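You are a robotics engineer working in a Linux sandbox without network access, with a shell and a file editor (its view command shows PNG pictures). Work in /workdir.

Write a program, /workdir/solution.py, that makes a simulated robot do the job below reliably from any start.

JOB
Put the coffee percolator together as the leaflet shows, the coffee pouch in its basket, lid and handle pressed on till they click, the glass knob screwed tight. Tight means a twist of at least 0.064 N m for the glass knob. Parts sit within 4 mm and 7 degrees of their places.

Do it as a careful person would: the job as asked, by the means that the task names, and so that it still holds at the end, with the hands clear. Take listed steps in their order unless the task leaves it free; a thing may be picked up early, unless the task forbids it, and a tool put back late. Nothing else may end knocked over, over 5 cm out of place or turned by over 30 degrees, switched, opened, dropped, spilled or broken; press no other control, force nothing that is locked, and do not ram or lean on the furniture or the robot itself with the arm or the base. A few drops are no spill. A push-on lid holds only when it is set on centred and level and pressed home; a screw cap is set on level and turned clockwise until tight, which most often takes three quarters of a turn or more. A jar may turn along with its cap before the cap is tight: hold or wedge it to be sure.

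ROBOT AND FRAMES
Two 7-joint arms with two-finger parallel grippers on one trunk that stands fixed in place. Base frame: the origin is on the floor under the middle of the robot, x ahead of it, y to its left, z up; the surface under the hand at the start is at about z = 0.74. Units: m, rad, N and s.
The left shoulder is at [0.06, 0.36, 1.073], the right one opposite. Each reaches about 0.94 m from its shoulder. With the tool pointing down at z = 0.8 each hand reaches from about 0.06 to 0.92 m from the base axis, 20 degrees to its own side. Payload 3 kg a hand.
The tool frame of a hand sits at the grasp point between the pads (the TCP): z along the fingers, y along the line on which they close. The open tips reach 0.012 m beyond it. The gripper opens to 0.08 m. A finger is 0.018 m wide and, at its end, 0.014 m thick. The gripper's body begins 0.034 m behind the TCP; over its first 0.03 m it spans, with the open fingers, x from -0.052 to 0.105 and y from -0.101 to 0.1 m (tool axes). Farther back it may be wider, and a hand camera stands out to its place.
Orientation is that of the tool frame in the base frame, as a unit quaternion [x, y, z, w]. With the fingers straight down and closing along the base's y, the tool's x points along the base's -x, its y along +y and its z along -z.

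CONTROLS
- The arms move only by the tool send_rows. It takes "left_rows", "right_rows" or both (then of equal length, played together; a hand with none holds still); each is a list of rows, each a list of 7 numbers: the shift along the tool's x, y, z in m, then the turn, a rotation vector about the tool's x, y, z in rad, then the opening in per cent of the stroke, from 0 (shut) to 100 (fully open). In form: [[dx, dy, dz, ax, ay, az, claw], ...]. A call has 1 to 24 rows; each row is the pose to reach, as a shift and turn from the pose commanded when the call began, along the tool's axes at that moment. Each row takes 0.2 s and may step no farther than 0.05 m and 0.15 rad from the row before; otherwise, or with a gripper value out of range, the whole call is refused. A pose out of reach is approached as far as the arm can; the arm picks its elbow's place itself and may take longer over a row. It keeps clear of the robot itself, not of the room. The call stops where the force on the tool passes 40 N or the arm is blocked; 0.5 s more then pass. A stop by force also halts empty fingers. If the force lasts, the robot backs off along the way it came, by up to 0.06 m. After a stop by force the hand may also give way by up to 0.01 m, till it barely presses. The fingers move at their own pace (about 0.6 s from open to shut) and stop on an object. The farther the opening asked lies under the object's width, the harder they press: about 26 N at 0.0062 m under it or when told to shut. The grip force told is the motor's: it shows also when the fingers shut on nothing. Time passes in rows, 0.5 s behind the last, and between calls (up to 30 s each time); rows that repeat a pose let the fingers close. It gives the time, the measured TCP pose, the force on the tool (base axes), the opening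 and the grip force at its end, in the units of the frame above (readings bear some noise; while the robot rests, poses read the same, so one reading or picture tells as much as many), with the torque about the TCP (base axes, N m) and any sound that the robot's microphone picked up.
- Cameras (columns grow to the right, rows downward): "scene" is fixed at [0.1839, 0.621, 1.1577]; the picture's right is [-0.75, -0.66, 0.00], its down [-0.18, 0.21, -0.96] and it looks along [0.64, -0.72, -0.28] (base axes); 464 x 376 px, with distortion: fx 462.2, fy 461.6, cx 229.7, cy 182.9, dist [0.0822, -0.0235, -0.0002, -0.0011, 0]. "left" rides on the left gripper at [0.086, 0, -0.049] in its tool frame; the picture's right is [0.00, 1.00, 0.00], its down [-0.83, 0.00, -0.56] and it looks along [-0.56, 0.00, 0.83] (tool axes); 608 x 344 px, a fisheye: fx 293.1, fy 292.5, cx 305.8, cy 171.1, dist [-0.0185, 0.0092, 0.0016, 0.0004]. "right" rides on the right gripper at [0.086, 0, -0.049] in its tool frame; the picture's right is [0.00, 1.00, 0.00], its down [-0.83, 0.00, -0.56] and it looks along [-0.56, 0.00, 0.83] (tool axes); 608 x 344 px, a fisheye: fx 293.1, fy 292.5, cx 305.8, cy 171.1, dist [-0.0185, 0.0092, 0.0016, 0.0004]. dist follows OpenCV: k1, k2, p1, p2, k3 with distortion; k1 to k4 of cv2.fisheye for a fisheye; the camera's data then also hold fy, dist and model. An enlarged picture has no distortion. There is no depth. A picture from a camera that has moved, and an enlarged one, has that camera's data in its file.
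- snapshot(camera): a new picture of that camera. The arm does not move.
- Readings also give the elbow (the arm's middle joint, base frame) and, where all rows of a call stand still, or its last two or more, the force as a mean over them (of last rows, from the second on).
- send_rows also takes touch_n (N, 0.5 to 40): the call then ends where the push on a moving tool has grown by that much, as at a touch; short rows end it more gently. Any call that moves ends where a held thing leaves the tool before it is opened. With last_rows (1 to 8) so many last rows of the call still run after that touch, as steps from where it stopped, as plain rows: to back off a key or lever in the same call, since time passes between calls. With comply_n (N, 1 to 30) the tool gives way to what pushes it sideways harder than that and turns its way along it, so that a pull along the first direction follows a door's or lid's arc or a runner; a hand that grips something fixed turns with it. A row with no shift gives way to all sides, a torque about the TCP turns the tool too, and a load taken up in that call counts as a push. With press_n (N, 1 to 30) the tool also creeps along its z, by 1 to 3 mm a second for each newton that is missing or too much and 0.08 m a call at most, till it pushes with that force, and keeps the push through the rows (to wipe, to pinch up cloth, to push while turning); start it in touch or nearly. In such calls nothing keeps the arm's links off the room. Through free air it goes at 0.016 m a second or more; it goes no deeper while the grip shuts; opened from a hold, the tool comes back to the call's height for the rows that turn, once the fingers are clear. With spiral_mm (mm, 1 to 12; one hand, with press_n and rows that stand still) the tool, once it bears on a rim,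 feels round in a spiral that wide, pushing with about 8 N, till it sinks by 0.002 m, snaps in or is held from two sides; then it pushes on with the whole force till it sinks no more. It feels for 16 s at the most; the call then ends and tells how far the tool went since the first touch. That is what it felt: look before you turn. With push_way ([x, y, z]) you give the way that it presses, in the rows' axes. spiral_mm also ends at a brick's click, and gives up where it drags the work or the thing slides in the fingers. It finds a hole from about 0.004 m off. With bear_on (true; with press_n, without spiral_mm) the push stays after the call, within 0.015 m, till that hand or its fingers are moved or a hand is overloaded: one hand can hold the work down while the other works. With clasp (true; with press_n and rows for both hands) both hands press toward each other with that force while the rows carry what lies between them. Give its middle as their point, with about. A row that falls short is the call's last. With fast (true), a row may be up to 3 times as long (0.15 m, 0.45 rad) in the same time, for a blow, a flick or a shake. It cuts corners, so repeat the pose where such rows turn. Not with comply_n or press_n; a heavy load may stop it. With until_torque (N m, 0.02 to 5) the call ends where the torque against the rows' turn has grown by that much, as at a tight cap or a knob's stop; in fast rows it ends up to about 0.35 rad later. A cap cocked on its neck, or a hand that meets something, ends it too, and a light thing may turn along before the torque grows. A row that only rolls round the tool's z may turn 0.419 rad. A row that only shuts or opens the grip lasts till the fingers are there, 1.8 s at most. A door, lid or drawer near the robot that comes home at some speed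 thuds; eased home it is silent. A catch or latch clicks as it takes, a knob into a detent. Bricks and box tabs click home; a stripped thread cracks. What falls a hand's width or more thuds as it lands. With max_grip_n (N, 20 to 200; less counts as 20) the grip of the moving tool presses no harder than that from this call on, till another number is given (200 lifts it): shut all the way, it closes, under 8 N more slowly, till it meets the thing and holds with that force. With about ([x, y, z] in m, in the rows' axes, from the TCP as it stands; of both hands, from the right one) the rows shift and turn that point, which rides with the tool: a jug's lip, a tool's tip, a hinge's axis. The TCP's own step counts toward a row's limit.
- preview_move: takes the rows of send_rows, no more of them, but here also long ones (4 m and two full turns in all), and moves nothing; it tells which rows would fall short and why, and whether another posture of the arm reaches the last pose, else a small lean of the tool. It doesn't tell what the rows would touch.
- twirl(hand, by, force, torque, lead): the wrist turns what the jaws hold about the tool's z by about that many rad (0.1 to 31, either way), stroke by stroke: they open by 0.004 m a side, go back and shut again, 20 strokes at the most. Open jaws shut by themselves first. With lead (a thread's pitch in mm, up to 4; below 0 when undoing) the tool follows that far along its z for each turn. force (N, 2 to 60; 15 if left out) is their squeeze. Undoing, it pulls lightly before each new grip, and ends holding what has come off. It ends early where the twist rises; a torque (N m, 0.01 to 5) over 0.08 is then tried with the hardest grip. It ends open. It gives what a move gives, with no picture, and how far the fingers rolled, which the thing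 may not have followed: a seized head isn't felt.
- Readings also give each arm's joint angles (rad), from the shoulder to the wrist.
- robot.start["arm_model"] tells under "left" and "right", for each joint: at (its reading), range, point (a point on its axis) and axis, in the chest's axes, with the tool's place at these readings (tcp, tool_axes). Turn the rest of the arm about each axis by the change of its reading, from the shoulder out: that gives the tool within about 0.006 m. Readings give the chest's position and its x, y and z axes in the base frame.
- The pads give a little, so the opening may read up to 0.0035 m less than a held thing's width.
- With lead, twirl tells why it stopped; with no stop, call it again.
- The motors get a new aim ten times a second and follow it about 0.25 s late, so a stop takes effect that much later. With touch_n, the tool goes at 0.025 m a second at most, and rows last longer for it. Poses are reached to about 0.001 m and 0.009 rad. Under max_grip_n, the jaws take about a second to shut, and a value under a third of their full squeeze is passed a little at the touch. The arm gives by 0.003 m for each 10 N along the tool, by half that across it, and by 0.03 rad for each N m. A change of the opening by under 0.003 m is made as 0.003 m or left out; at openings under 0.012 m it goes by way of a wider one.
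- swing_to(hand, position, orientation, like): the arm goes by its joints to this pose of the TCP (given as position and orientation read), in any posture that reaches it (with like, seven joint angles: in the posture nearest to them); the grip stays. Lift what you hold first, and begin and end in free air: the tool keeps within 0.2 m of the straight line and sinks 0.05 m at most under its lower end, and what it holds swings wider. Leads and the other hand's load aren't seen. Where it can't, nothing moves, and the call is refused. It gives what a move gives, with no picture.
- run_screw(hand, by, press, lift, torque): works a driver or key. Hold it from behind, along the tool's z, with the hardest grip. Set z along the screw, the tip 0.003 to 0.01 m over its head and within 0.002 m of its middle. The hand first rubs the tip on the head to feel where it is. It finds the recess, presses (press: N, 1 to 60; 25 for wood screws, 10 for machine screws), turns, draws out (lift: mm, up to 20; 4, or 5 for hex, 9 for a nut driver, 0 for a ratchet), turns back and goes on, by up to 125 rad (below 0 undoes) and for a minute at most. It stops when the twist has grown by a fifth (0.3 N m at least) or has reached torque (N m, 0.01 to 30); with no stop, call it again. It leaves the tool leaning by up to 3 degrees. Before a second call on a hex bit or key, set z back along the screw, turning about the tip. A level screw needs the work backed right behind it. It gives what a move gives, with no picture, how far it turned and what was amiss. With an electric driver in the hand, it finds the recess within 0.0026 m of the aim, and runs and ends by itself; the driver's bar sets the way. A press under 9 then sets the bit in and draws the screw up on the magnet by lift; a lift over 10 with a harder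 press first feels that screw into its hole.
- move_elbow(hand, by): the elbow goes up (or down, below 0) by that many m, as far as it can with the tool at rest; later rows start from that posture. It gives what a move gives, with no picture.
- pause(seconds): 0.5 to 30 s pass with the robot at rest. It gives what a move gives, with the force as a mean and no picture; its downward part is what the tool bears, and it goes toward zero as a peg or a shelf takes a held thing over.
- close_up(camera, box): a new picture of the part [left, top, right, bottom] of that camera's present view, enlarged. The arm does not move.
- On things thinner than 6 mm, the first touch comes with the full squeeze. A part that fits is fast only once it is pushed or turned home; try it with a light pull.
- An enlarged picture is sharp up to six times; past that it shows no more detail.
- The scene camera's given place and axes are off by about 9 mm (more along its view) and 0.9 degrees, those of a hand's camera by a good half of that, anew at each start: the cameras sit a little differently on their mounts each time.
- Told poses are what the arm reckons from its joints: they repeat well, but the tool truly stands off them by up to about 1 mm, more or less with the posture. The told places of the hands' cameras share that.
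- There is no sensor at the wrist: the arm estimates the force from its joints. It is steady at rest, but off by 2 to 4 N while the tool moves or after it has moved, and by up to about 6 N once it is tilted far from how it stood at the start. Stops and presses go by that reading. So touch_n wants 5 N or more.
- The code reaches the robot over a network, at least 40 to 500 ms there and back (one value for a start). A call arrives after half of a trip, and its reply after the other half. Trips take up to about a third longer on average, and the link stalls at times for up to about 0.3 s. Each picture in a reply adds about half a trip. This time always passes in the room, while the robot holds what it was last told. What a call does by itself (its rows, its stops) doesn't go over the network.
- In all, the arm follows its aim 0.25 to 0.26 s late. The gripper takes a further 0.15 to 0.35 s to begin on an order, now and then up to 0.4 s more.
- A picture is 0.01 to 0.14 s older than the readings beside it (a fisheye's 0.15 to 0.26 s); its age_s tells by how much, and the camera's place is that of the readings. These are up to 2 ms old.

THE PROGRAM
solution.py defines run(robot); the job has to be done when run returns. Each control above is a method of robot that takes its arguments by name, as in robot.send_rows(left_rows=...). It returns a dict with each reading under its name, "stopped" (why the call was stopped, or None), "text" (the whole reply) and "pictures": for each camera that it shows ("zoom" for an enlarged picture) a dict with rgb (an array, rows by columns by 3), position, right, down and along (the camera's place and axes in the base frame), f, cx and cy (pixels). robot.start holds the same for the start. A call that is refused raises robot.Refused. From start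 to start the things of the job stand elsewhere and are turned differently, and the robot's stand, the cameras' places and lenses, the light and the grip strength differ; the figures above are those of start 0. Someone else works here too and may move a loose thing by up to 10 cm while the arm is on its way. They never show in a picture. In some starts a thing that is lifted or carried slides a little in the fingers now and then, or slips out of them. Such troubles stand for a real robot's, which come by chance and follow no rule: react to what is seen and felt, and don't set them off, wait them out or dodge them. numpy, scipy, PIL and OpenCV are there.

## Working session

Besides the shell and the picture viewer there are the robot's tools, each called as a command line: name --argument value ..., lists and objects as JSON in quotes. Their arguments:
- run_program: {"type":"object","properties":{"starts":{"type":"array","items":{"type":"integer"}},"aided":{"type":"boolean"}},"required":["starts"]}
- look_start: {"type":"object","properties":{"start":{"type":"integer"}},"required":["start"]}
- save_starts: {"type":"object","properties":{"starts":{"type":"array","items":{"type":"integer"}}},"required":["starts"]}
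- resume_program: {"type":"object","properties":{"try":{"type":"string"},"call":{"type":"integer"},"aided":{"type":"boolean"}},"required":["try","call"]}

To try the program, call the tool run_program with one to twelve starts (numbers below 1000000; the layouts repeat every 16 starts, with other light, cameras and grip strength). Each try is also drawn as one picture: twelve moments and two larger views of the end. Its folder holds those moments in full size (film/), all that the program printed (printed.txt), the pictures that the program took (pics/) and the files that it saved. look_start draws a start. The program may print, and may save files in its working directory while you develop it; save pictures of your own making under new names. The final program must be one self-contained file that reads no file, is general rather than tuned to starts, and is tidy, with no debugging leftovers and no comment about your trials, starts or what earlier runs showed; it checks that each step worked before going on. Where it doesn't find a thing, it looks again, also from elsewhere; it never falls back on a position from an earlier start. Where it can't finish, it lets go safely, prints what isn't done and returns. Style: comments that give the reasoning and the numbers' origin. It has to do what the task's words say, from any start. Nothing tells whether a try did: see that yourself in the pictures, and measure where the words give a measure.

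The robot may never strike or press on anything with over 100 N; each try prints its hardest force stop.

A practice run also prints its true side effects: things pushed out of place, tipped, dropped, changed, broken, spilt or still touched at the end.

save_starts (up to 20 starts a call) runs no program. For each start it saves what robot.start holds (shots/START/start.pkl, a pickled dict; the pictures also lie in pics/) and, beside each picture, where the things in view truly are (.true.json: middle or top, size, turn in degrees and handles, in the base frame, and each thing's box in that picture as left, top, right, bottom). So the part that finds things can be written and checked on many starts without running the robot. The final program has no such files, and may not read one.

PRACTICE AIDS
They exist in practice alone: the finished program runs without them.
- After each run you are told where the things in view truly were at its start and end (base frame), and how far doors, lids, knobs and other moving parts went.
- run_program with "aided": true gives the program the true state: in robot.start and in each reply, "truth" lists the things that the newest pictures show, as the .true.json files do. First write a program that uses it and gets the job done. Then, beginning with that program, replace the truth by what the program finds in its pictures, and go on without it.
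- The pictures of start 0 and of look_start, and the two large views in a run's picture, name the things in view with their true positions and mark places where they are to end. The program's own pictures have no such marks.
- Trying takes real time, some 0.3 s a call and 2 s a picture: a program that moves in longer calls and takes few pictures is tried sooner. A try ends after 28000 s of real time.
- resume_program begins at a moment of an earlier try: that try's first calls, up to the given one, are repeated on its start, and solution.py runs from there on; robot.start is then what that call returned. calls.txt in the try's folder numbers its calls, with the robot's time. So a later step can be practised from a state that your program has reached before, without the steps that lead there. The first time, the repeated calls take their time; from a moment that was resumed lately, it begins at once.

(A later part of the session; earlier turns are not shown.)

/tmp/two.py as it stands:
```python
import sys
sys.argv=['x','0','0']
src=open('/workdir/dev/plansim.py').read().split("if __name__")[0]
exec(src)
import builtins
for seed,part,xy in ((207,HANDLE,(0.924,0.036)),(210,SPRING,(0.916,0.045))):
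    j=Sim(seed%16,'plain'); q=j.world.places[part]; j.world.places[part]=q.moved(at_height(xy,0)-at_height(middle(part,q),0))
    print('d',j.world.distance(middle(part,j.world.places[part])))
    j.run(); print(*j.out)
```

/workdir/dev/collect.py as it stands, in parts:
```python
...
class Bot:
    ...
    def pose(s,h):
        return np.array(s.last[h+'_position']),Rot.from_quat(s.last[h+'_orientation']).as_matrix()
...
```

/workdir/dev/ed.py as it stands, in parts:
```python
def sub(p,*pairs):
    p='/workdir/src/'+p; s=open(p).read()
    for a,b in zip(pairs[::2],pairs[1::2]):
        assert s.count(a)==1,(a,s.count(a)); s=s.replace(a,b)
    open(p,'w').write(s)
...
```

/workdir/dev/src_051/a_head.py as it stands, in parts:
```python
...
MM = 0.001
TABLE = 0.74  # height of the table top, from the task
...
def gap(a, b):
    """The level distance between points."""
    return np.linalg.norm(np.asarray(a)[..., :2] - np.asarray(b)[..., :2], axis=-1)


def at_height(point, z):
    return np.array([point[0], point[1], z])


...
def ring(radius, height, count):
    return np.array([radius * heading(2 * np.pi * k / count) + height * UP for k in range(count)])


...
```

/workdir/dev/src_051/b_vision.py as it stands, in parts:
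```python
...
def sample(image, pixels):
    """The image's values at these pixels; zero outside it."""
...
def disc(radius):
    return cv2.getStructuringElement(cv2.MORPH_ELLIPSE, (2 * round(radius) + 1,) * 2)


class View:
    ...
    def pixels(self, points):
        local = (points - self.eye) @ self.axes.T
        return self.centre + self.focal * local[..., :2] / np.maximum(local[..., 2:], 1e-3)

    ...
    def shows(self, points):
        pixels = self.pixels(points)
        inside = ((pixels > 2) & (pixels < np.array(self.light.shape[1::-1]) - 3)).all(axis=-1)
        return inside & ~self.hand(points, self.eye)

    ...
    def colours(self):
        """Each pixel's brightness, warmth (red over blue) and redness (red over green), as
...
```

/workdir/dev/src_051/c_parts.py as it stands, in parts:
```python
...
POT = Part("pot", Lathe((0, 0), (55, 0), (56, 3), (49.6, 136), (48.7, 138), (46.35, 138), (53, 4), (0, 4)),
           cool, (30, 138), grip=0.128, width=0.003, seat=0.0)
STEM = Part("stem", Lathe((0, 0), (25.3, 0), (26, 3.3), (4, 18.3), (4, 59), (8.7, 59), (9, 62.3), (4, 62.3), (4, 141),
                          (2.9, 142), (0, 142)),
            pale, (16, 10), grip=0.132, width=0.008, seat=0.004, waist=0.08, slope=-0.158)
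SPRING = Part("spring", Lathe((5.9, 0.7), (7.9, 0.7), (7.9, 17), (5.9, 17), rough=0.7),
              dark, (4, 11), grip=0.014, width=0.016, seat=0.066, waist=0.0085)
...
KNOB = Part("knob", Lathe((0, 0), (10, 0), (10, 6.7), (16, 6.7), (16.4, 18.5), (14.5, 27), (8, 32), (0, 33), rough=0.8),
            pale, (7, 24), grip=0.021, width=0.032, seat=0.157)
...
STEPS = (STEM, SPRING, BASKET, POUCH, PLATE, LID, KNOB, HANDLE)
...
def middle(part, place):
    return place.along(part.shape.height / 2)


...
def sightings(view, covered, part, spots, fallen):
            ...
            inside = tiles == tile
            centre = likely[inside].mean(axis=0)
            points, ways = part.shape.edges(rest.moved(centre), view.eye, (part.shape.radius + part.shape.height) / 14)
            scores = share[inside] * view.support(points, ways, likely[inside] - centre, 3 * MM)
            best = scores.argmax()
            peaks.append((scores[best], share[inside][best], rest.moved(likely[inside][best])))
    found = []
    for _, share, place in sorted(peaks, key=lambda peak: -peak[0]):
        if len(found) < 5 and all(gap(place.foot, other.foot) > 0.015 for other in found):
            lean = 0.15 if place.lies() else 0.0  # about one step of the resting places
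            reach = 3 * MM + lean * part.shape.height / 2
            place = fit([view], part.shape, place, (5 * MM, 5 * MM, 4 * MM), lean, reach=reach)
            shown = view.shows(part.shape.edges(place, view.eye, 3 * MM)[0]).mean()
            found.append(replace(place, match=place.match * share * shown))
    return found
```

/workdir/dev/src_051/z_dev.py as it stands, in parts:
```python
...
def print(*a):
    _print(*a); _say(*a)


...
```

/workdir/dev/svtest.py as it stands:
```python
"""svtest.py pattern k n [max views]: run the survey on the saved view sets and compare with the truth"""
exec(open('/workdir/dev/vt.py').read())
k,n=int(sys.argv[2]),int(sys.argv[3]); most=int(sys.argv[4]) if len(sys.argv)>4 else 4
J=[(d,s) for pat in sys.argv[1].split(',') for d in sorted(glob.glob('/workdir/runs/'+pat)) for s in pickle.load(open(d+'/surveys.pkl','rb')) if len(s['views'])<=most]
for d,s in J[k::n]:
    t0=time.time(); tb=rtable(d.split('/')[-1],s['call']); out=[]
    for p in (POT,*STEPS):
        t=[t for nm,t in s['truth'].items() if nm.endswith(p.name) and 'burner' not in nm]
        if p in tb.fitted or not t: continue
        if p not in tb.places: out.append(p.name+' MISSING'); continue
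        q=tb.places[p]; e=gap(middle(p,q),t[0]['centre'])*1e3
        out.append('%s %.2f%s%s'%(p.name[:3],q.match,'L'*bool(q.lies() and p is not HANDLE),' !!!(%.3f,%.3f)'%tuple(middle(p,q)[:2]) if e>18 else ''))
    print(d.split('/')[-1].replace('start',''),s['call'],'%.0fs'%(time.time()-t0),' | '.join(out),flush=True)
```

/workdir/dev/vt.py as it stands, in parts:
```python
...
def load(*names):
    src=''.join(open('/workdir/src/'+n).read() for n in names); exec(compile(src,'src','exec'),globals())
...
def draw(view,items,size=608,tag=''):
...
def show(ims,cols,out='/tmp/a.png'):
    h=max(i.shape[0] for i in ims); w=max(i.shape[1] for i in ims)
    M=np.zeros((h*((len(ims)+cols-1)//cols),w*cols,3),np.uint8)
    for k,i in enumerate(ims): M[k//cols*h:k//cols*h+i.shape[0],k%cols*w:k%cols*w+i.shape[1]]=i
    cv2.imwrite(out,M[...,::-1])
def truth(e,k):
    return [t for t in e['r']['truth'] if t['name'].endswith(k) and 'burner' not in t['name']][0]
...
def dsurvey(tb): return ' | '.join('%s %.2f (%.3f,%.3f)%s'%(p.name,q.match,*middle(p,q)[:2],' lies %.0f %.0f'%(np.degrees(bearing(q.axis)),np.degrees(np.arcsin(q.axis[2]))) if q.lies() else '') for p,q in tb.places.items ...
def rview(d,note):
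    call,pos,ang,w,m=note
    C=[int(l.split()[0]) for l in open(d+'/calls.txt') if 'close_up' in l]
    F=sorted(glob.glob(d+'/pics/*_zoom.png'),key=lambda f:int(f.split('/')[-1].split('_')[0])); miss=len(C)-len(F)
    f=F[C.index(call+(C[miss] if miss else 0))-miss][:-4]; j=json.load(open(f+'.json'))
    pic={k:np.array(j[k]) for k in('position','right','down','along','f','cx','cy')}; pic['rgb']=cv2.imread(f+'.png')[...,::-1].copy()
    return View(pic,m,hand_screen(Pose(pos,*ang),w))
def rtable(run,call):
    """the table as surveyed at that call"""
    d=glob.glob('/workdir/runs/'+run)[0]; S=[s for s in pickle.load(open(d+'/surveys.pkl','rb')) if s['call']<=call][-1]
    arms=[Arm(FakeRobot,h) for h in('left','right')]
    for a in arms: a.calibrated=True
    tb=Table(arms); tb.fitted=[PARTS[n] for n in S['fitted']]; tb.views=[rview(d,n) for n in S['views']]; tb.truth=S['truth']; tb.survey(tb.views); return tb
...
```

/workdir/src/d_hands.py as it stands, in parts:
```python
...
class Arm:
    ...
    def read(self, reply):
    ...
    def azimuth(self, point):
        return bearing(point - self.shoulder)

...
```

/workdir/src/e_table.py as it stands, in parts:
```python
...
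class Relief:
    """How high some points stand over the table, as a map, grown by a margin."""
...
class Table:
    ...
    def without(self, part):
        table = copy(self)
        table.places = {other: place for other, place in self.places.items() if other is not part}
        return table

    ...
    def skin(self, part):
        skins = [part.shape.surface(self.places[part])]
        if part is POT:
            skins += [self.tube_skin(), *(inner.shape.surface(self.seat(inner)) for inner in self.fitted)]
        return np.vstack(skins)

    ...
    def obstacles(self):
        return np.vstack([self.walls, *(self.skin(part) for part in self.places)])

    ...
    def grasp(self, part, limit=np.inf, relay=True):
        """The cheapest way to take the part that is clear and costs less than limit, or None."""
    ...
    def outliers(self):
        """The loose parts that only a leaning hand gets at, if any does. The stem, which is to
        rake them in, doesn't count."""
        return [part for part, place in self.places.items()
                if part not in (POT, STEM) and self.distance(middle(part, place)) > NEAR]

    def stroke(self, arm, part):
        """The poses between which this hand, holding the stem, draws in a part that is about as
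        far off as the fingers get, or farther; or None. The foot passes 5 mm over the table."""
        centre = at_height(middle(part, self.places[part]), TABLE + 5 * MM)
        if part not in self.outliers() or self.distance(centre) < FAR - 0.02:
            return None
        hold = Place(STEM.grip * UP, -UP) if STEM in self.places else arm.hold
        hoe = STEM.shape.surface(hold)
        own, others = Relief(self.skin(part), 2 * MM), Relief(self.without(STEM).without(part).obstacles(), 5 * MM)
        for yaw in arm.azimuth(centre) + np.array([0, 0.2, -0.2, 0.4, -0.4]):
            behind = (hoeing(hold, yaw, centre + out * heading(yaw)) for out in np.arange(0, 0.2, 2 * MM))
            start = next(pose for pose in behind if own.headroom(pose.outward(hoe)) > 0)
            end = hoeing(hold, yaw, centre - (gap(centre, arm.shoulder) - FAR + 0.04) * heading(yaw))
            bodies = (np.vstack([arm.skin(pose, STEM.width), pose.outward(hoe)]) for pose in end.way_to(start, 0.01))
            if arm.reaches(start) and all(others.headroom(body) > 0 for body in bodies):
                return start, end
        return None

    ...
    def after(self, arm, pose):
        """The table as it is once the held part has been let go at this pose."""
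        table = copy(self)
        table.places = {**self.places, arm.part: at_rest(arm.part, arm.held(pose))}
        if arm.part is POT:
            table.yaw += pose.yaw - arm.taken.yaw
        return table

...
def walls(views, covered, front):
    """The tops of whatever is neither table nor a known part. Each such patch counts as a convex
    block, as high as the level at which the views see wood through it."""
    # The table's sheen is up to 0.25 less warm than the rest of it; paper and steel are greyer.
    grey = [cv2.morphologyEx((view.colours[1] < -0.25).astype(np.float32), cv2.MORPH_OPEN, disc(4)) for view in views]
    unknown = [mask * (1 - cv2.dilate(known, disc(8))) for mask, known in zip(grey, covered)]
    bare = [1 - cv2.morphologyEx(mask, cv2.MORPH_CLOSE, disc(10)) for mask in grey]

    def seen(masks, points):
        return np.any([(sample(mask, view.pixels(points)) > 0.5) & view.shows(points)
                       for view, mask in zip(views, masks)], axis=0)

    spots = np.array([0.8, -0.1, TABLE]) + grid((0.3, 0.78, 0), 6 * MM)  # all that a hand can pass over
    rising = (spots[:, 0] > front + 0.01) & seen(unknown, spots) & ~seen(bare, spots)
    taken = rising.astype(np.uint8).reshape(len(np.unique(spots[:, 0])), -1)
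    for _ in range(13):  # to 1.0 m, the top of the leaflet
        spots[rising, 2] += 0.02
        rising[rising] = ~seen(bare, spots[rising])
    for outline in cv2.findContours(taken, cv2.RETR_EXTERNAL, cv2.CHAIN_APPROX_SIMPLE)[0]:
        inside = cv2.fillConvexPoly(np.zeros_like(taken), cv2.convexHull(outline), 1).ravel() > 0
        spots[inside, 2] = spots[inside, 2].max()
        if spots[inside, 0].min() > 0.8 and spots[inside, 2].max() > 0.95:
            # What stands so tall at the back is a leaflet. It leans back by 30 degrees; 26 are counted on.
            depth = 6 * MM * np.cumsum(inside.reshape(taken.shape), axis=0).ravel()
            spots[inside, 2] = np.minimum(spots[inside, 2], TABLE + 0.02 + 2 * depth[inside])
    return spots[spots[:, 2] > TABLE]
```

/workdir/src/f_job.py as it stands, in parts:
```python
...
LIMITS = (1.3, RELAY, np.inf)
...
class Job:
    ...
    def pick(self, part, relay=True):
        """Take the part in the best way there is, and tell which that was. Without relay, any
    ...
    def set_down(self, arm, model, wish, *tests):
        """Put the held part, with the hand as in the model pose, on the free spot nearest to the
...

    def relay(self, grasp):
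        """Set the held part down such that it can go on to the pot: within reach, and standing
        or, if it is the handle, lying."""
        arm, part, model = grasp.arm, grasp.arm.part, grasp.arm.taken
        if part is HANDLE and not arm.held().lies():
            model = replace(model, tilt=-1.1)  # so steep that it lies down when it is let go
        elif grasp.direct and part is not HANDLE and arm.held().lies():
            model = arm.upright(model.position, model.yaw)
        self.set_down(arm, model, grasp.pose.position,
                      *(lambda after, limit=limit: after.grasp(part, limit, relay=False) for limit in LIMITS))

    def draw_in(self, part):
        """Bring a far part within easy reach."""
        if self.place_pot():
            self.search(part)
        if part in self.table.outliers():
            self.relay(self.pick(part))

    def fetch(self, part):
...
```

```bash
cd /workdir && cat > /tmp/e.py <<'EOF'
exec(open('/workdir/dev/ed.py').read())
sub('e_table.py','''        own, others = Relief(self.skin(part), 2 * MM), Relief(self.without(STEM).without(part).obstacles(), 5 * MM)
        for yaw in arm.azimuth(centre) + np.array([0, 0.2, -0.2, 0.4, -0.4]):
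''','''        own, others = Relief(self.skin(part), 2 * MM), Relief(self.without(STEM).without(part).obstacles(), 2 * MM)
        for yaw in arm.azimuth(centre) + sorted(np.linspace(-0.8, 0.8, 17), key=abs):
''')
sub('e_table.py','arm.azimuth(centre) + sorted(np.linspace(-0.8, 0.8, 17), key=abs):','sorted(arm.azimuth(centre) + np.linspace(-0.8, 0.8, 17), key=lambda yaw: abs(yaw - straight)):')
sub('e_table.py','''        for yaw in sorted(arm.azimuth(centre) + np.linspace(-0.8, 0.8, 17), key=lambda yaw: abs(yaw - straight)):
''','''        for aside in sorted(np.linspace(-0.8, 0.8, 17), key=abs):
            yaw = arm.azimuth(centre) + aside
''')
EOF
python3 /tmp/e.py && ./build.sh dev && python3 /tmp/two.py | uniq -c;  (python3 dev/plansim.py 0 32 far > /tmp/p0.txt & python3 dev/plansim.py 32 64 far > /tmp/p1.txt; wait; bash /tmp/ps.sh) 2>&1 | cut -c1-300
```

```text
1984 solution.py
      1 d 0.9227524044942934
     12 Trouble: there is no room to set the handle down.
      1 The percolator is put together.
      1 pot:r1 ->pot(0.61,-0.16) ste:l2 RAKED han(0.79,0.04) ->ste(0.77,0.10) han:l*9 ->han(0.78,0.03) han:l*9 ->han(0.78,0.03) han:l*9 ->han(0.78,0.03) han:l*9 ->han(0.78,0.03) han:l*9 ->han(0.78,0.03) han:l*9 ->han(0.78,0.03) han:l*9 ->han(0.78,0.03) han:l*9 ->han(0.78,0.03) han:l*9 ->han(0.78,0.03) han:l*9 ->han(0.78,0.03) han:l*9 ->han(0.78,0.03) han:l*9 ->han(0.78,0.03) ste:l0 spr:r1 bas:l0 pou:l0 pla:r1 lid:r1 kno:r*9 ->kno(0.77,-0.18) kno:r1 han:l*8 ->han(0.75,0.02) han:r1
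      1 d 0.9121189615395572
      1 The percolator is put together.
      1 ste:l0 RAKED spr(0.86,0.13) ->ste(0.77,0.09) ste:l0 ->ste(0.75,0.09) spr:l*10 ->spr(0.81,0.21) ste:l0 spr:l1 bas:l0 pou:l0 pla:r0 lid:r0 kno:r0 han:r0
== 32 runs, 26 ok; mean picks 10.6538
5 FAIL Not fitted: spring, basket, pouch, plate, lid, knob, handle. 2 24s pot:r1 ->pot(0.63,0.06) MOVED spr(0.885,0.059)d0.878 ste:l0 Trouble: no hand gets at the spring.
8 FAIL Not fitted: spring, basket, pouch, plate, lid, knob, handle. 1 22s MOVED spr(0.894,-0.085)d0.878 ste:l0 Trouble: no hand gets at the spring.
13 FAIL Not fitted: pouch, plate, lid, knob, handle. 4 20s pot:r0 ->pot(0.66,0.01) MOVED pou(0.896,0.065)d0.886 ste:l0 spr:l0 bas:l0 Trouble: no hand gets at the pouch.
15 OK 14 22s pot:r1 ->pot(0.61,-0.16) MOVED han(0.895,0.038)d0.895 ste:l2 ->ste(0.79,0.14) han:l*18 ->han(0.87,0.03) han:l*16 ->han(0.86,0.01) han:l*13 ->han(0.69,0.06) ste:l1 spr:r0 bas:l0 pou:l0 pla:r1 lid:r1 kno:r*9 ->kno(0.77,-0.18) kno:r1 han:r1 Trouble: there is no room to set the handle down.
16 FAIL Not fitted: handle. 10 33s MOVED bas(0.885,0.062)d0.877 bas:l*12 ->bas(0.65,0.10) MOVED pou(0.86,0.18) ste:l0 ->ste(0.72,0.21) pou:l*12 ->pou(0.82,0.26) MOVED han(0.898,0.009)d0.909 ste:l0 spr:l3 bas:l1 pou:l1 pla:r0 lid:r0 kno:r0 Trouble: no hand gets at the handle.
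21 FAIL Not fitted: spring, basket, pouch, plate, lid, knob, handle. 2 23s pot:r1 ->pot(0.63,0.06) MOVED spr(0.872,0.018)d0.881 ste:l0 Trouble: no hand gets at the spring.
24 FAIL Not fitted: spring, basket, pouch, plate, lid, knob, handle. 1 21s MOVED spr(0.904,-0.105)d0.882 ste:l0 Trouble: no hand gets at the spring.
18 OK 13 37s pot:r1 ->pot(0.65,-0.49) MOVED spr(0.899,0.028)d0.902 pot:r1 ->pot(0.65,-0.09) ste:l0 RAKED spr(0.82,0.06) ->ste(0.77,0.09) ste:l0 ->ste(0.75,0.12) spr:l*11 ->spr(0.81,0.20) ste:l0 spr:l1 bas:l0 pou:l0 pla:r0 lid:r0 kno:r0 han:r0
2 OK 12 36s pot:r1 ->pot(0.65,-0.49) MOVED spr(0.918,0.047)d0.913 pot:r1 ->pot(0.65,-0.09) ste:l0 RAKED spr(0.87,0.13) ->ste(0.77,0.09) spr:l*13 ->spr(0.81,0.21) ste:l0 spr:l1 bas:l0 pou:l0 pla:r0 lid:r0 kno:r0 han:r0
== 32 runs, 24 ok; mean picks 10.3333
32 FAIL Not fitted: handle. 9 31s MOVED bas(0.892,0.062)d0.883 bas:l*16 ->bas(0.65,0.10) MOVED pou(0.90,0.30) pou:l*10 ->pou(0.82,0.28) MOVED han(0.904,-0.059)d0.896 ste:l0 spr:l3 bas:l1 pou:l1 pla:r0 lid:r0 kno:r0 Trouble: no hand gets at the handle.
37 FAIL Not fitted: spring, basket, pouch, plate, lid, knob, handle. 2 24s pot:r1 ->pot(0.63,0.06) MOVED spr(0.877,0.027)d0.882 ste:l0 Trouble: no hand gets at the spring.
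40 FAIL Not fitted: spring, basket, pouch, plate, lid, knob, handle. 1 18s MOVED spr(0.911,-0.105)d0.888 ste:l0 Trouble: no hand gets at the spring.
47 FAIL Not fitted: handle. 9 38s pot:r1 ->pot(0.61,-0.16) MOVED han(0.909,0.019)d0.915 ste:l2 spr:r0 bas:l0 pou:l0 pla:r1 lid:r1 kno:r*9 ->kno(0.77,-0.18) kno:r1 Trouble: no hand gets at the handle.
48 FAIL Not fitted: handle. 8 29s MOVED bas(0.894,0.071)d0.883 bas:l*16 ->bas(0.65,0.10) MOVED pou(0.79,0.33) MOVED han(0.892,0.009)d0.903 ste:l0 spr:l3 bas:l1 pou:l0 pla:r0 lid:r0 kno:r0 Trouble: no hand gets at the handle.
53 FAIL Not fitted: spring, basket, pouch, plate, lid, knob, handle. 2 18s pot:r1 ->pot(0.63,0.06) MOVED spr(0.875,0.014)d0.886 ste:l0 Trouble: no hand gets at the spring.
56 FAIL Not fitted: spring, basket, pouch, plate, lid, knob, handle. 1 22s MOVED spr(0.903,-0.106)d0.881 ste:l0 Trouble: no hand gets at the spring.
61 OK 11 21s pot:r0 ->pot(0.66,0.01) MOVED pou(0.893,0.079)d0.879 ste:l0 spr:l0 bas:l0 pot:r1 ->pot(0.70,-0.02) pou:l*16 ->pou(0.79,0.14) pou:l1 pla:r0 lid:r0 kno:r0 han:r0 Trouble: no hand gets at the pouch.
63 FAIL Not fitted: handle. 9 37s pot:r1 ->pot(0.61,-0.16) MOVED han(0.916,0.019)d0.921 ste:l2 spr:r0 bas:l0 pou:l0 pla:r1 lid:r1 kno:r*9 ->kno(0.77,-0.18) kno:r1 Trouble: no hand gets at the handle.
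34 OK 13 37s pot:r1 ->pot(0.65,-0.49) MOVED spr(0.894,-0.016)d0.903 pot:r1 ->pot(0.65,-0.09) ste:l0 RAKED spr(0.80,0.03) ->ste(0.77,0.09) ste:l0 ->ste(0.78,0.10) spr:l*11 ->spr(0.70,0.06) ste:l0 spr:l0 bas:l0 pou:l0 pla:r0 lid:r0 kno:r0 han:r0
50 OK 13 36s pot:r1 ->pot(0.65,-0.49) MOVED spr(0.912,0.032)d0.913 pot:r1 ->pot(0.65,-0.09) ste:l0 RAKED spr(0.85,0.11) ->ste(0.77,0.09) ste:l0 ->ste(0.77,0.06) spr:l*12 ->spr(0.79,0.15) ste:l0 spr:l1 bas:l0 pou:l0 pla:r0 lid:r0 kno:r0 han:r0
```

```bash
cd /workdir && cat > /tmp/e.py <<'EOF'
exec(open('/workdir/dev/ed.py').read())
sub('f_job.py','''    def relay(self, grasp):
        """Set the held part down such that it can go on to the pot: within reach, and standing
        or, if it is the handle, lying."""
''','''    def relay(self, grasp, *fallbacks):
        """Set the held part down such that it can go on to the pot: within reach, and standing
        or, if it is the handle, lying. Where there is no such spot, one that passes a fallback
        test will do."""
''','''        self.set_down(arm, model, grasp.pose.position,
                      *(lambda after, limit=limit: after.grasp(part, limit, relay=False) for limit in LIMITS))
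''','''        tests = [lambda after, limit=limit: after.grasp(part, limit, relay=False) for limit in LIMITS]
        self.set_down(arm, model, grasp.pose.position, *tests, *fallbacks)
''','''            self.relay(self.pick(part))
''','''            self.relay(self.pick(part), lambda after: part not in after.outliers() and after.grasp(part),
                       lambda after: True)
''')
EOF
python3 /tmp/e.py && ./build.sh dev && python3 /tmp/two.py | uniq -c;  (python3 dev/plansim.py 0 48 worker > /tmp/p0.txt & python3 dev/plansim.py 0 48 random > /tmp/p1.txt; wait; bash /tmp/ps.sh) 2>&1 | cut -c1-400
```

```text
1986 solution.py
      1 d 0.9227524044942934
      1 The percolator is put together.
      1 pot:r1 ->pot(0.61,-0.16) ste:l2 RAKED han(0.79,0.04) ->ste(0.77,0.10) han:l*9 ->han(0.65,0.04) ste:l0 spr:r0 bas:l0 pou:l0 pla:r1 lid:r1 kno:r*9 ->kno(0.77,-0.18) kno:r1 han:r*6 ->han(0.66,0.07) han:r1
      1 d 0.9121189615395572
      1 The percolator is put together.
      1 ste:l0 RAKED spr(0.86,0.13) ->ste(0.77,0.09) ste:l0 ->ste(0.75,0.09) spr:l*10 ->spr(0.81,0.21) ste:l0 spr:l1 bas:l0 pou:l0 pla:r0 lid:r0 kno:r0 han:r0
== 48 runs, 48 ok; mean picks 10.5208
2 OK 12 36s pot:r1 ->pot(0.65,-0.49) MOVED spr(0.81,-0.06) pot:r1 ->pot(0.65,-0.09) spr:r*12 ->spr(0.67,0.09) ste:l0 spr:l0 bas:l0 MOVED pot(0.72,-0.05) pot:r0 ->pot(0.65,-0.09) pou:l0 pla:r0 lid:r0 MOVED kno(0.63,-0.23) kno:r0 han:r0
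18 OK 11 35s pot:r1 ->pot(0.65,-0.49) spr:r*13 ->spr(0.77,-0.04) pot:r1 ->pot(0.61,-0.10) ste:l0 spr:r2 MOVED bas(0.75,0.28) bas:l0 pou:l0 pla:r0 lid:r0 kno:r0 MOVED han(0.67,-0.33) han:r0
== 48 runs, 48 ok; mean picks 14.2708
33 OK 14 35s pot:r0 ->pot(0.70,0.00) ste:l0 SLIP ste(0.67,0.10) ste:l0 han:r4 ->han(0.82,-0.14) MOVED spr(0.66,-0.09) pla:l*9 ->pla(0.60,-0.14) spr:r*11 ->spr(0.70,-0.14) spr:r0 bas:l1 pou:l1 pla:l1 SLIP pla(0.59,-0.14) pla:r0 MOVED lid(0.62,-0.41) lid:r0 kno:r1 han:r3
36 OK 16 26s pot:r0 ->pot(0.61,-0.09) pot:l1 ->pot(0.75,0.12) spr:r*11 ->spr(0.69,-0.06) pot:l0 ->pot(0.61,-0.15) pla:r*8 ->pla(0.82,-0.38) ste:l0 spr:l4 bas:l0 SLIP bas(0.64,0.02) bas:r0 pou:l0 SLIP pou(0.72,0.14) pou:l0 pla:r1 MOVED lid(0.74,-0.43) lid:r0 kno:r0 han:r*8 ->han(0.65,-0.32) han:r0
```

```bash
cd /workdir && nproc && for k in 0 1; do python3 dev/svtest.py '051_*,040_*,053_*' $k 2 12 > /tmp/sv$k.txt 2>&1 & done; wait; cat /tmp/sv0.txt /tmp/sv1.txt | wc -l; cat /tmp/sv0.txt /tmp/sv1.txt | grep -E '!!!|MISSING|Error' | cut -c1-250
```

```text
2
87
040_38 21 9s pot 0.57 | ste 1.01 | spr 0.74 | bas 0.95 | pou 0.76 | pla 1.23 | lid 1.44 | kno 1.30 | han 0.82 !!!(0.847,-0.204)
040_55 172 7s pot 0.94 | spr 0.56L !!!(0.912,-0.162) | bas 0.93 | pou 0.68 | pla 1.32 | lid 1.41 | kno 1.12 | han 1.24
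040_53 94 7s pot 1.09 | ste 1.06 | spr 0.96 | bas 0.98 | pou 0.87 | pla 1.26 | lid 1.35 | kno 0.83 !!!(0.947,0.090) | han 1.28
```

```bash
cd /workdir && cat runs/052_start205/printed.txt; wc -l runs/052_start205/calls.txt; tail -75 runs/052_start205/calls.txt | awk '{printf "%s %s %s; ", $1,$2,$4}'; ls runs/052_start205 runs/052_start205/film
```

```text
Trouble: the basket is not in the fingers.
Trouble: the handle doesn't click home.
The percolator is put together.
537 runs/052_start205/calls.txt
463 819.8 send_rows; 464 824.3 send_rows; 465 825.6 swing_to; 466 829.7 send_rows; 467 830.8 pause; 468 830.8 close_up; 469 834.7 send_rows; 470 835.7 pause; 471 835.8 close_up; 472 841.2 send_rows; 473 842.4 send_rows; 474 843.2 swing_to; 475 848.0 send_rows; 476 849.1 pause; 477 849.1 close_up; 478 852.9 send_rows; 479 854.0 pause; 480 854.0 close_up; 481 862.7 send_rows; 482 863.9 send_rows; 483 864.8 send_rows; 484 865.9 pause; 485 865.9 close_up; 486 869.5 send_rows; 487 870.3 send_rows; 488 871.3 pause; 489 871.4 close_up; 490 873.1 send_rows; 491 876.1 send_rows; 492 877.7 send_rows; 493 883.1 send_rows; 494 888.5 send_rows; 495 889.6 send_rows; 496 895.0 send_rows; 497 896.0 send_rows; 498 897.7 send_rows; 499 897.8 close_up; 500 899.2 send_rows; 501 902.7 send_rows; 502 904.9 send_rows; 503 906.0 send_rows; 504 907.1 pause; 505 907.2 close_up; 506 908.6 send_rows; 507 909.6 pause; 508 909.7 close_up; 509 910.0 close_up; 510 913.5 send_rows; 511 914.3 send_rows; 512 915.1 send_rows; 513 915.8 send_rows; 514 916.6 send_rows; 515 917.4 send_rows; 516 918.1 send_rows; 517 918.9 send_rows; 518 922.8 send_rows; 519 923.8 send_rows; 520 925.2 send_rows; 521 927.0 send_rows; 522 932.1 send_rows; 523 933.7 send_rows; 524 939.0 send_rows; 525 940.8 send_rows; 526 941.6 swing_to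; 527 947.0 send_rows; 528 952.3 send_rows; 529 954.3 send_rows; 530 955.4 pause; 531 955.4 close_up; 532 955.7 close_up; 533 957.4 send_rows; 534 958.6 send_rows; 535 963.9 send_rows; 536 965.1 send_rows; 537 966.4 swing_to; runs/052_start205:
calls.txt
film
film.png
pics
printed.txt
solution.py

runs/052_start205/film:
00_0s.png
01_40s.png
02_71s.png
03_112s.png
04_172s.png
05_219s.png
06_313s.png
07_391s.png
08_543s.png
09_753s.png
10_835s.png
11_966s.png
```

```bash
cd /workdir && grep -E "survey" runs/040_start53/dev.txt | head -3 | cut -c1-330; grep -E "survey|Trouble" runs/040_start55/dev.txt | cut -c1-330; cat > /tmp/w.py <<'EOF'
exec(open('/workdir/dev/vt.py').read())
ims=[]
for run,call,part in (('040_start53',94,KNOB),('040_start55',172,SPRING)):
    tb=rtable(run,call); t=[t for n,t in tb.truth.items() if n.endswith(part.name)][0]; print(t['centre'],t['tilt'],dsurvey(tb))
    for v in tb.views[1:3]:
        im=draw(v,[(part.shape,tb.places[part])],size=480)
        u=v.pixels(np.array([t['centre']]))[0]*480/v.picture['rgb'].shape[1]; cv2.circle(im,tuple(int(x) for x in u),22,(255,255,0),1); ims.append(im)
show(ims,2)
EOF
python3 /tmp/w.py
```

```text
[21 44s] survey 4 front 0.530 yaw -92 pot 0.82 (0.787,-0.115) lid 1.26 (0.794,-0.353) bas 0.98 (0.680,0.317) ste 1.07 (0.629,-0.108) pou 0.87 (0.748,0.173) pla 1.24 (0.666,-0.332) kno 0.81 (0.684,-0.468) han 1.33 (0.631,-0.216) spr 0.88 (0.799,0.021)
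[94 194s] survey 4 front 0.532 yaw -90 pot 1.09 (0.629,0.061) lid 1.35 (0.798,-0.354) bas 0.98 (0.681,0.314) ste 1.06 (0.630,-0.112) pou 0.87 (0.751,0.169) pla 1.26 (0.671,-0.335) kno 0.79 (0.690,-0.471) han 1.28 (0.635,-0.218) spr 0.96 (0.800,0.017)
[21 41s] survey 4 front 0.527 yaw -80 pot 0.83 (0.782,-0.112) lid 1.39 (0.732,-0.468) bas 1.04 (0.703,0.191) ste 0.98 (0.857,0.123) pou 0.62 (0.597,0.080) pla 1.33 (0.777,-0.285) kno 1.12 (0.622,-0.321) han 1.28 (0.621,-0.138) spr 0.89 (0.718,0.112)
[95 187s] survey 4 front 0.532 yaw -86 pot 0.96 (0.693,-0.016) lid 1.41 (0.736,-0.471) bas 1.03 (0.705,0.194) ste 1.05 (0.857,0.126) pou 0.61 (0.603,0.076) pla 1.31 (0.781,-0.290) kno 1.14 (0.627,-0.325) han 1.21 (0.625,-0.141) spr 0.65 (0.725,0.103)
[172 330s] survey 4 front 0.532 yaw -86 pot 0.94 (0.693,-0.016) lid 1.41 (0.736,-0.471) bas 0.93 (0.720,0.209) pou 0.68 (0.603,0.076) pla 1.32 (0.781,-0.289) kno 1.12 (0.627,-0.325) han 1.24 (0.625,-0.141) spr 0.53 (0.725,0.102)
[188 368s] survey 8 front 0.532 yaw -86 pot 0.96 (0.693,-0.015) lid 1.42 (0.736,-0.471) bas 1.07 (0.721,0.209) pou 0.85 (0.602,0.075) pla 1.33 (0.781,-0.289) kno 1.16 (0.627,-0.324) han 1.42 (0.625,-0.141) spr 0.74 (0.725,0.103)
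[205 413s] survey 12 front 0.532 yaw -86 pot 1.02 (0.693,-0.016) lid 1.46 (0.736,-0.471) bas 1.13 (0.720,0.209) pou 0.85 (0.602,0.075) pla 1.35 (0.781,-0.288) kno 1.17 (0.627,-0.324) han 1.42 (0.625,-0.141) spr 0.75 (0.725,0.103)
[517 966s] Trouble: the handle is not where it was seen.
[537 1005s] survey 4 front 0.532 yaw -104 pot 0.72 (0.710,-0.013) han 1.11 (0.601,-0.096)
[0.69, -0.471, 0.756] 0 pot 1.09 (0.629,0.061) | lid 1.35 (0.798,-0.354) | basket 0.98 (0.681,0.314) | stem 1.06 (0.630,-0.112) | pouch 0.87 (0.751,0.169) | plate 1.26 (0.671,-0.335) | knob 0.83 (0.947,0.090) | handle 1.28 (0.635,-0.218) lies 131 1 | spring 0.96 (0.800,0.017)
[0.722, 0.105, 0.749] 0 pot 0.94 (0.693,-0.016) | lid 1.41 (0.736,-0.471) | basket 0.93 (0.720,0.209) | pouch 0.68 (0.603,0.076) | plate 1.32 (0.781,-0.289) | knob 1.12 (0.627,-0.325) | handle 1.24 (0.625,-0.141) lies 127 1 | spring 0.56 (0.912,-0.162) lies 117 0
```

View /tmp/a.png

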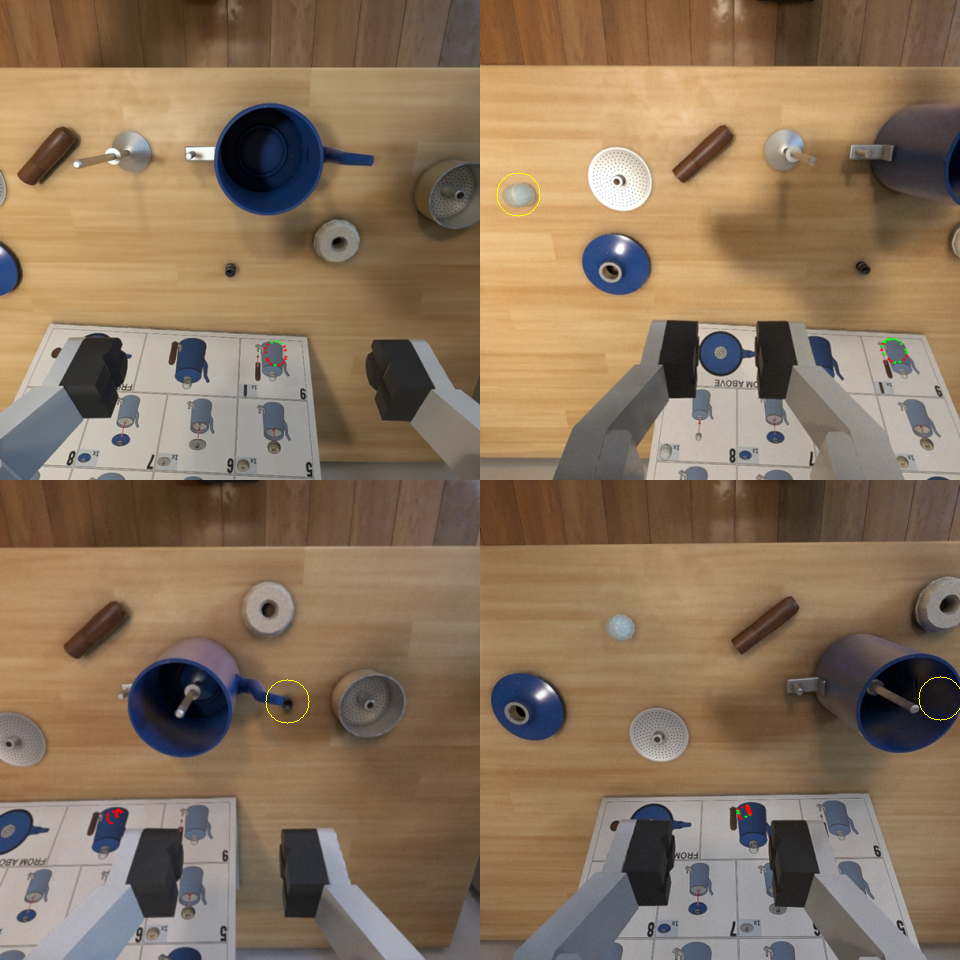

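```bash
cd /workdir && cat src/b_vision.py | sed -n 1,125p
```

```text
# ---------------------------------------------------------------------------------- shapes


class Lathe:
    """A solid of revolution, given by its cross-section: (radius, height) in mm, out along the
    bottom, up the outside, in over the top and down the bore. Flutes, coils or folds take the
    true edges up to rough mm from it."""

    CELL = 0.25 * MM

    def __init__(self, *section, rough=0.3):
        self.section, self.rough = np.array(section, float) * MM, rough * MM
        self.radius, self.height = self.section.max(axis=0)
        solid = np.zeros((int(self.height / self.CELL) + 5, int(self.radius / self.CELL) + 5), np.uint8)
        cv2.fillPoly(solid, [np.round(self.section / self.CELL + [0, 2]).astype(np.int32)], 1)
        # Shaved by a cell, so that a point on the surface doesn't hide itself.
        self.solid = cv2.erode(solid, np.ones((3, 3), np.uint8)) > 0
        self.sides = np.roll(self.section, -1, axis=0) - self.section
        self.normals = unit(self.sides[:, ::-1] * [1, -1])
        outline = np.vstack([np.linspace(corner, corner + side, int(np.linalg.norm(side) / SKIN) + 1, endpoint=False)
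                             for corner, side in zip(self.section, self.sides)])
        self.skin = np.vstack([ring(r, z, int(2 * np.pi * r / SKIN) + 1) for r, z in outline])

    def hides(self, place, points, eye):
        """Which of the points this solid hides from the eye."""
        frame = place.frame()
        start = (points - place.foot) @ frame
        way = unit(eye - points) @ frame
        # Each ray is followed through the ball round the solid.
        ball = np.hypot(self.radius, self.height / 2)
        entry = np.maximum(0.7 * MM, ((self.height / 2 * UP - start) * way).sum(axis=1) - ball)
        steps = entry[:, None] + np.arange(0, 2 * ball, 0.8 * MM)
        x, y, z = (start[:, k, None] + way[:, k, None] * steps for k in range(3))
        rows = np.clip(z / self.CELL + 2.5, 0, self.solid.shape[0] - 1).astype(int)
        columns = np.minimum(np.hypot(x, y) / self.CELL + 0.5, self.solid.shape[1] - 1).astype(int)
        return self.solid[rows, columns].any(axis=1)

    def surface(self, place):
        return place.foot + self.skin @ place.frame().T

    def screen(self, place):
        return lambda points, eye: self.hides(place, points, eye)

    def edges(self, place, eye, spacing):
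        """Points on the edges that show from the eye, and the edges' directions there."""
        frame = place.frame()
        ex, ey, ez = (eye - place.foot) @ frame
        out, toward = np.hypot(ex, ey) + 1e-9, np.arctan2(ey, ex)
        points, ways = [], []
        for k, (r, z) in enumerate(self.section):
            before, after = self.normals[k - 1], self.normals[k]
            if r > 0 and before[0] * after[1] > before[1] * after[0]:
                # A corner that stands out of the section is a circle. A sharp one always shows
                # as an edge, a blunt one only where the surface turns away from the eye.
                count = max(12, int(2 * np.pi * r / spacing))
                angle = toward + (np.arange(count) + 0.5) * 2 * np.pi / count
                sight = np.column_stack([out * np.cos(angle - toward) - r, np.full(count, ez - z)])
                first, second = sight @ before > 0, sight @ after > 0
                angle = angle[(first | second) if before @ after < 0.6 else (first != second)]
                points.append(np.column_stack([r * np.cos(angle), r * np.sin(angle), 0 * angle + z]))
                ways.append(np.column_stack([-np.sin(angle), np.cos(angle), 0 * angle]))
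            if after[0] > 0.05:
                # An outward side is a cone, whose outline is two straight lines.
                cosine = (r - after[1] * (ez - z) / after[0]) / out
                count = int(np.linalg.norm(self.sides[k]) / spacing + 0.5)
                if abs(cosine) < 1 and count:
                    line = self.section[k] + (np.arange(count)[:, None] + 0.5) / count * self.sides[k]
                    for angle in toward + np.array([-1, 1]) * np.arccos(cosine):
                        plane = np.array([heading(angle), UP])
                        points.append(line @ plane)
                        ways.append(np.tile(unit(self.sides[k]) @ plane, (count, 1)))
        points, ways = place.foot + np.vstack(points) @ frame.T, np.vstack(ways) @ frame.T
        shown = ~self.hides(place, points, eye)
        return points[shown], ways[shown]


# -------------------------------------------------------------------------------- pictures


def sample(image, pixels):
    """The image's values at these pixels; zero outside it."""
    shape = pixels.shape[:-1]
    flat = np.clip(pixels.reshape(-1, 2), -9, 9999).astype(np.float32)
    # OpenCV's remap takes fewer than 32768 points a row.
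    padded = np.vstack([flat, np.zeros((-len(flat) % 256 + 256, 2), np.float32)]).reshape(-1, 256, 2)
    values = cv2.remap(image, padded, None, cv2.INTER_LINEAR)
    return values.reshape(-1, *image.shape[2:])[:len(flat)].reshape(shape + image.shape[2:])


def disc(radius):
    return cv2.getStructuringElement(cv2.MORPH_ELLIPSE, (2 * round(radius) + 1,) * 2)


class View:
    """An enlarged picture, which is a plain pinhole's, the place of its camera, and the screen
    that its own hand makes. A screen tells which of some points it hides from an eye."""

    # A step in the logarithm of the light of this much a pixel counts as half an edge. The
    # wood's grain and the soft shadows stay well under it.
    EDGE = 0.03

    def __init__(self, picture, mount, hand):
        self.picture, self.hand, self.focal = picture, hand, picture["f"]
        self.centre = np.array([picture["cx"], picture["cy"]])
        self.remount(mount)
        # With logarithms, an edge counts as much in the dark pot as in the sun.
        self.light = np.log(cv2.GaussianBlur(picture["rgb"].astype(np.float32), (0, 0), 0.8) + 10)
        dx, dy = (cv2.Sobel(self.light, -1, k, 1 - k, scale=1 / 8) for k in (1, 0))
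        self.slopes = np.dstack([(dx * dx).mean(2), (dx * dy).mean(2), (dy * dy).mean(2)])
        self.fields = {}

    def remount(self, mount):
        """Correct the camera's told place by a shift and a turn along its own axes."""
        told = np.array([self.picture[k] for k in ("right", "down", "along")])
        self.eye = self.picture["position"] + mount[:3] @ told
        self.axes = turn(mount[3:]).T @ told

    def pixels(self, points):
        local = (points - self.eye) @ self.axes.T
        return self.centre + self.focal * local[..., :2] / np.maximum(local[..., 2:], 1e-3)

    def pixel_size(self, point):
        return max((point - self.eye) @ self.axes[2], 0.03) / self.focal
```

```bash
cd /workdir && grep -n "def colours" -B1 -A16 src/b_vision.py; grep -n "def shows" -A8 src/b_vision.py; cat > /tmp/w.py <<'EOF'
exec(open('/workdir/dev/vt.py').read())
# share of wood round the true parts, in all survey views that show them
import collections
R=collections.defaultdict(list)
for d in sorted(glob.glob('/workdir/runs/051_*')+glob.glob('/workdir/runs/040_*')):
    for s in pickle.load(open(d+'/surveys.pkl','rb'))[:3]:
        if len(s['views'])>4: continue
        V=[rview(d,n) for n in s['views']]
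        for p in (POT,*STEPS):
            t=[t for nm,t in s['truth'].items() if nm.endswith(p.name) and 'burner' not in nm]
            if p.name in s['fitted'] or not t: continue
            c=np.array(t[0]['centre']); r=max(p.shape.radius, p.shape.height/2*(t[0]['tilt']>45))+.012
            for v in V:
                if v.shows(c[None])[0]:
                    R[p.name].append(sample((v.colours[1]>-.25).astype(np.float32),v.pixels(at_height(c,TABLE)+ring(r,0,16))).mean())
for k,v in R.items(): print(k,len(v),np.round(np.percentile(v,[0,2,5,10,25,50]),2))
EOF
python3 /tmp/w.py
```

```text
131-    @cached_property
132:    def colours(self):
133-        """Each pixel's brightness, warmth (red over blue) and redness (red over green), as
134-        logarithms less the table's. That takes out the light and the camera's colour cast.
135-        Brightness is taken against the pixels round about, which takes out the shadows too."""
136-        red, green, blue = cv2.split(self.light)
137-        light = (red + green + blue) / 3
138-        around = cv2.medianBlur((light * 40).astype(np.uint8), 91) / np.float32(40)  # it takes bytes only
139-        table = self.pixels(TABLE_SPOTS[self.shows(TABLE_SPOTS)])
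140-        return [plane - np.median(sample(plane, table)) for plane in (light - around, red - blue, red - green)]
141-
142-    def silhouette(self, skin):
143-        """A mask of the pixels that a thing with this skin covers."""
144-        mask = np.zeros(self.light.shape[:2], np.float32)
145-        x, y = np.round(self.pixels(skin)).astype(int).T
146-        inside = (x >= 0) & (y >= 0) & (x < mask.shape[1]) & (y < mask.shape[0])
147-        mask[y[inside], x[inside]] = 1
148-        return cv2.erode(cv2.dilate(mask, disc(12)), disc(10))  # fills in between the skin's points
126:    def shows(self, points):
127-        pixels = self.pixels(points)
128-        inside = ((pixels > 2) & (pixels < np.array(self.light.shape[1::-1]) - 3)).all(axis=-1)
129-        return inside & ~self.hand(points, self.eye)
130-
131-    @cached_property
132-    def colours(self):
133-        """Each pixel's brightness, warmth (red over blue) and redness (red over green), as
134-        logarithms less the table's. That takes out the light and the camera's colour cast.
pot 156 [0.33 0.38 0.44 0.5  0.52 0.56]
stem 122 [0.75 0.81 0.88 0.89 0.94 1.  ]
spring 147 [0.06 0.18 0.54 0.85 0.93 1.  ]
basket 139 [0.28 0.36 0.49 0.62 0.68 0.69]
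pouch 133 [0.4  0.51 0.62 0.75 0.81 0.9 ]
plate 144 [0.62 0.62 0.66 0.75 1.   1.  ]
lid 141 [0.52 0.62 0.75 0.81 1.   1.  ]
knob 139 [0.75 0.79 0.81 0.81 0.84 0.99]
handle 161 [0.62 0.62 0.67 0.81 0.94 1.  ]
```

```bash
cd /workdir && cat > /tmp/e.py <<'EOF'
exec(open('/workdir/dev/ed.py').read())
sub('b_vision.py','''    def silhouette(self, skin):''','''    @cached_property
    def grey(self):
        """A mask of what isn't wood. The table's sheen is up to 0.25 less warm than the rest of
        it; paper and steel are greyer."""
        return cv2.morphologyEx((self.colours[1] < -0.25).astype(np.float32), cv2.MORPH_OPEN, disc(4))

    def silhouette(self, skin):''')
sub('e_table.py','''    # The table's sheen is up to 0.25 less warm than the rest of it; paper and steel are greyer.
    grey = [cv2.morphologyEx((view.colours[1] < -0.25).astype(np.float32), cv2.MORPH_OPEN, disc(4)) for view in views]
    unknown = [mask * (1 - cv2.dilate(known, disc(8))) for mask, known in zip(grey, covered)]
    bare = [1 - cv2.morphologyEx(mask, cv2.MORPH_CLOSE, disc(10)) for mask in grey]
''','''    unknown = [view.grey * (1 - cv2.dilate(known, disc(8))) for view, known in zip(views, covered)]
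    bare = [1 - cv2.morphologyEx(view.grey, cv2.MORPH_CLOSE, disc(10)) for view in views]
''')
sub('c_parts.py','''        if len(found) < 5 and all(gap(place.foot, other.foot) > 0.015 for other in found):
''','''        # Some wood shows round a real part; a drawing on the leaflet has only paper round it.
        around = at_height(middle(part, place), TABLE) + ring(part.shape.radius + 0.015, 0, 16)
        on_wood = sample(1 - view.grey, view.pixels(around)).mean() > 0.15
        if on_wood and len(found) < 5 and all(gap(place.foot, other.foot) > 0.015 for other in found):
''')
EOF
python3 /tmp/e.py && ./build.sh dev && for k in 0 1; do cp /tmp/sv$k.txt /tmp/svo$k.txt; python3 dev/svtest.py '051_*,040_*,053_*' $k 2 12 > /tmp/sv$k.txt 2>&1 & done; wait; cat /tmp/sv0.txt /tmp/sv1.txt | grep -E '!!!|MISSING|Error' | cut -c1-250; for k in 0 1; do diff <(cut -d' ' -f1,2,4- /tmp/svo$k.txt) <(cut -d' ' -f1,2,4- /tmp/sv$k.txt) | cut -c1-200; done
```

```text
1993 solution.py
040_38 21 12s pot 0.57 | ste 1.01 | spr 0.74 | bas 0.95 | pou 0.76 | pla 1.23 | lid 1.44 | kno 1.30 | han 0.82 !!!(0.847,-0.204)
040_53 94 8s pot 1.09 | ste 1.06 | spr 0.96 | bas 0.98 | pou 0.87 | pla 1.26 | lid 1.35 | kno 0.83 !!!(0.947,0.090) | han 1.28
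39c39
< 040_55 172 pot 0.94 | spr 0.56L !!!(0.912,-0.162) | bas 0.93 | pou 0.68 | pla 1.32 | lid 1.41 | kno 1.12 | han 1.24
---
> 040_55 172 pot 0.94 | spr 0.53 | bas 0.93 | pou 0.68 | pla 1.32 | lid 1.41 | kno 1.12 | han 1.24
```

```bash
cd /workdir && sed -i 's/ring(part.shape.radius + 0.015, 0, 16)/ring(part.shape.radius + 0.01, 0, 16)/' src/c_parts.py && ./build.sh dev && for k in 0 1; do python3 dev/svtest.py '051_*,040_*,053_*' $k 2 12 > /tmp/sv$k.txt 2>&1 & done; wait; cat /tmp/sv0.txt /tmp/sv1.txt | grep -E '!!!|MISSING|Error' | cut -c1-250; for k in 0 1; do diff <(cut -d' ' -f1,2,4- /tmp/svo$k.txt) <(cut -d' ' -f1,2,4- /tmp/sv$k.txt) | cut -c1-200; done
```

```text
1993 solution.py
040_38 21 9s pot 0.57 | ste 1.01 | spr 0.74 | bas 0.95 | pou 0.76 | pla 1.23 | lid 1.44 | kno 1.30 | han 0.82 !!!(0.847,-0.204)
040_53 94 8s pot 1.09 | ste 1.06 | spr 0.96 | bas 0.98 | pou 0.87 | pla 1.26 | lid 1.35 | kno 0.83 !!!(0.947,0.090) | han 1.28
39c39
< 040_55 172 pot 0.94 | spr 0.56L !!!(0.912,-0.162) | bas 0.93 | pou 0.68 | pla 1.32 | lid 1.41 | kno 1.12 | han 1.24
---
> 040_55 172 pot 0.94 | spr 0.53 | bas 0.93 | pou 0.68 | pla 1.32 | lid 1.41 | kno 1.12 | han 1.24
```

```bash
cd /workdir && cat > /tmp/w.py <<'EOF'
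exec(open('/workdir/dev/vt.py').read())
tb=rtable('040_start53',94); ims=[]
for v in tb.views[1:3]:
    P=v.pixels(at_height(tb.places[KNOB].foot,TABLE)+ring(.0264,0,16)); print(sample(1-v.grey,P).round(1))
    im=(v.picture['rgb']*(1-.6*v.grey[...,None])).astype(np.uint8)
    for u in P: cv2.circle(im,tuple(int(x) for x in u),2,(255,0,0),-1)
    ims.append(cv2.resize(im,(600,600)))
show(ims,2)
EOF
python3 /tmp/w.py
```

```text
[0.  0.  0.  0.  0.  0.  0.  1.  1.  0.6 0.  0.  0.  0.  0.  0. ]
[0.  0.  0.  0.  0.  0.  0.  1.  1.  0.7 0.  0.  0.  0.  0.  0. ]
```

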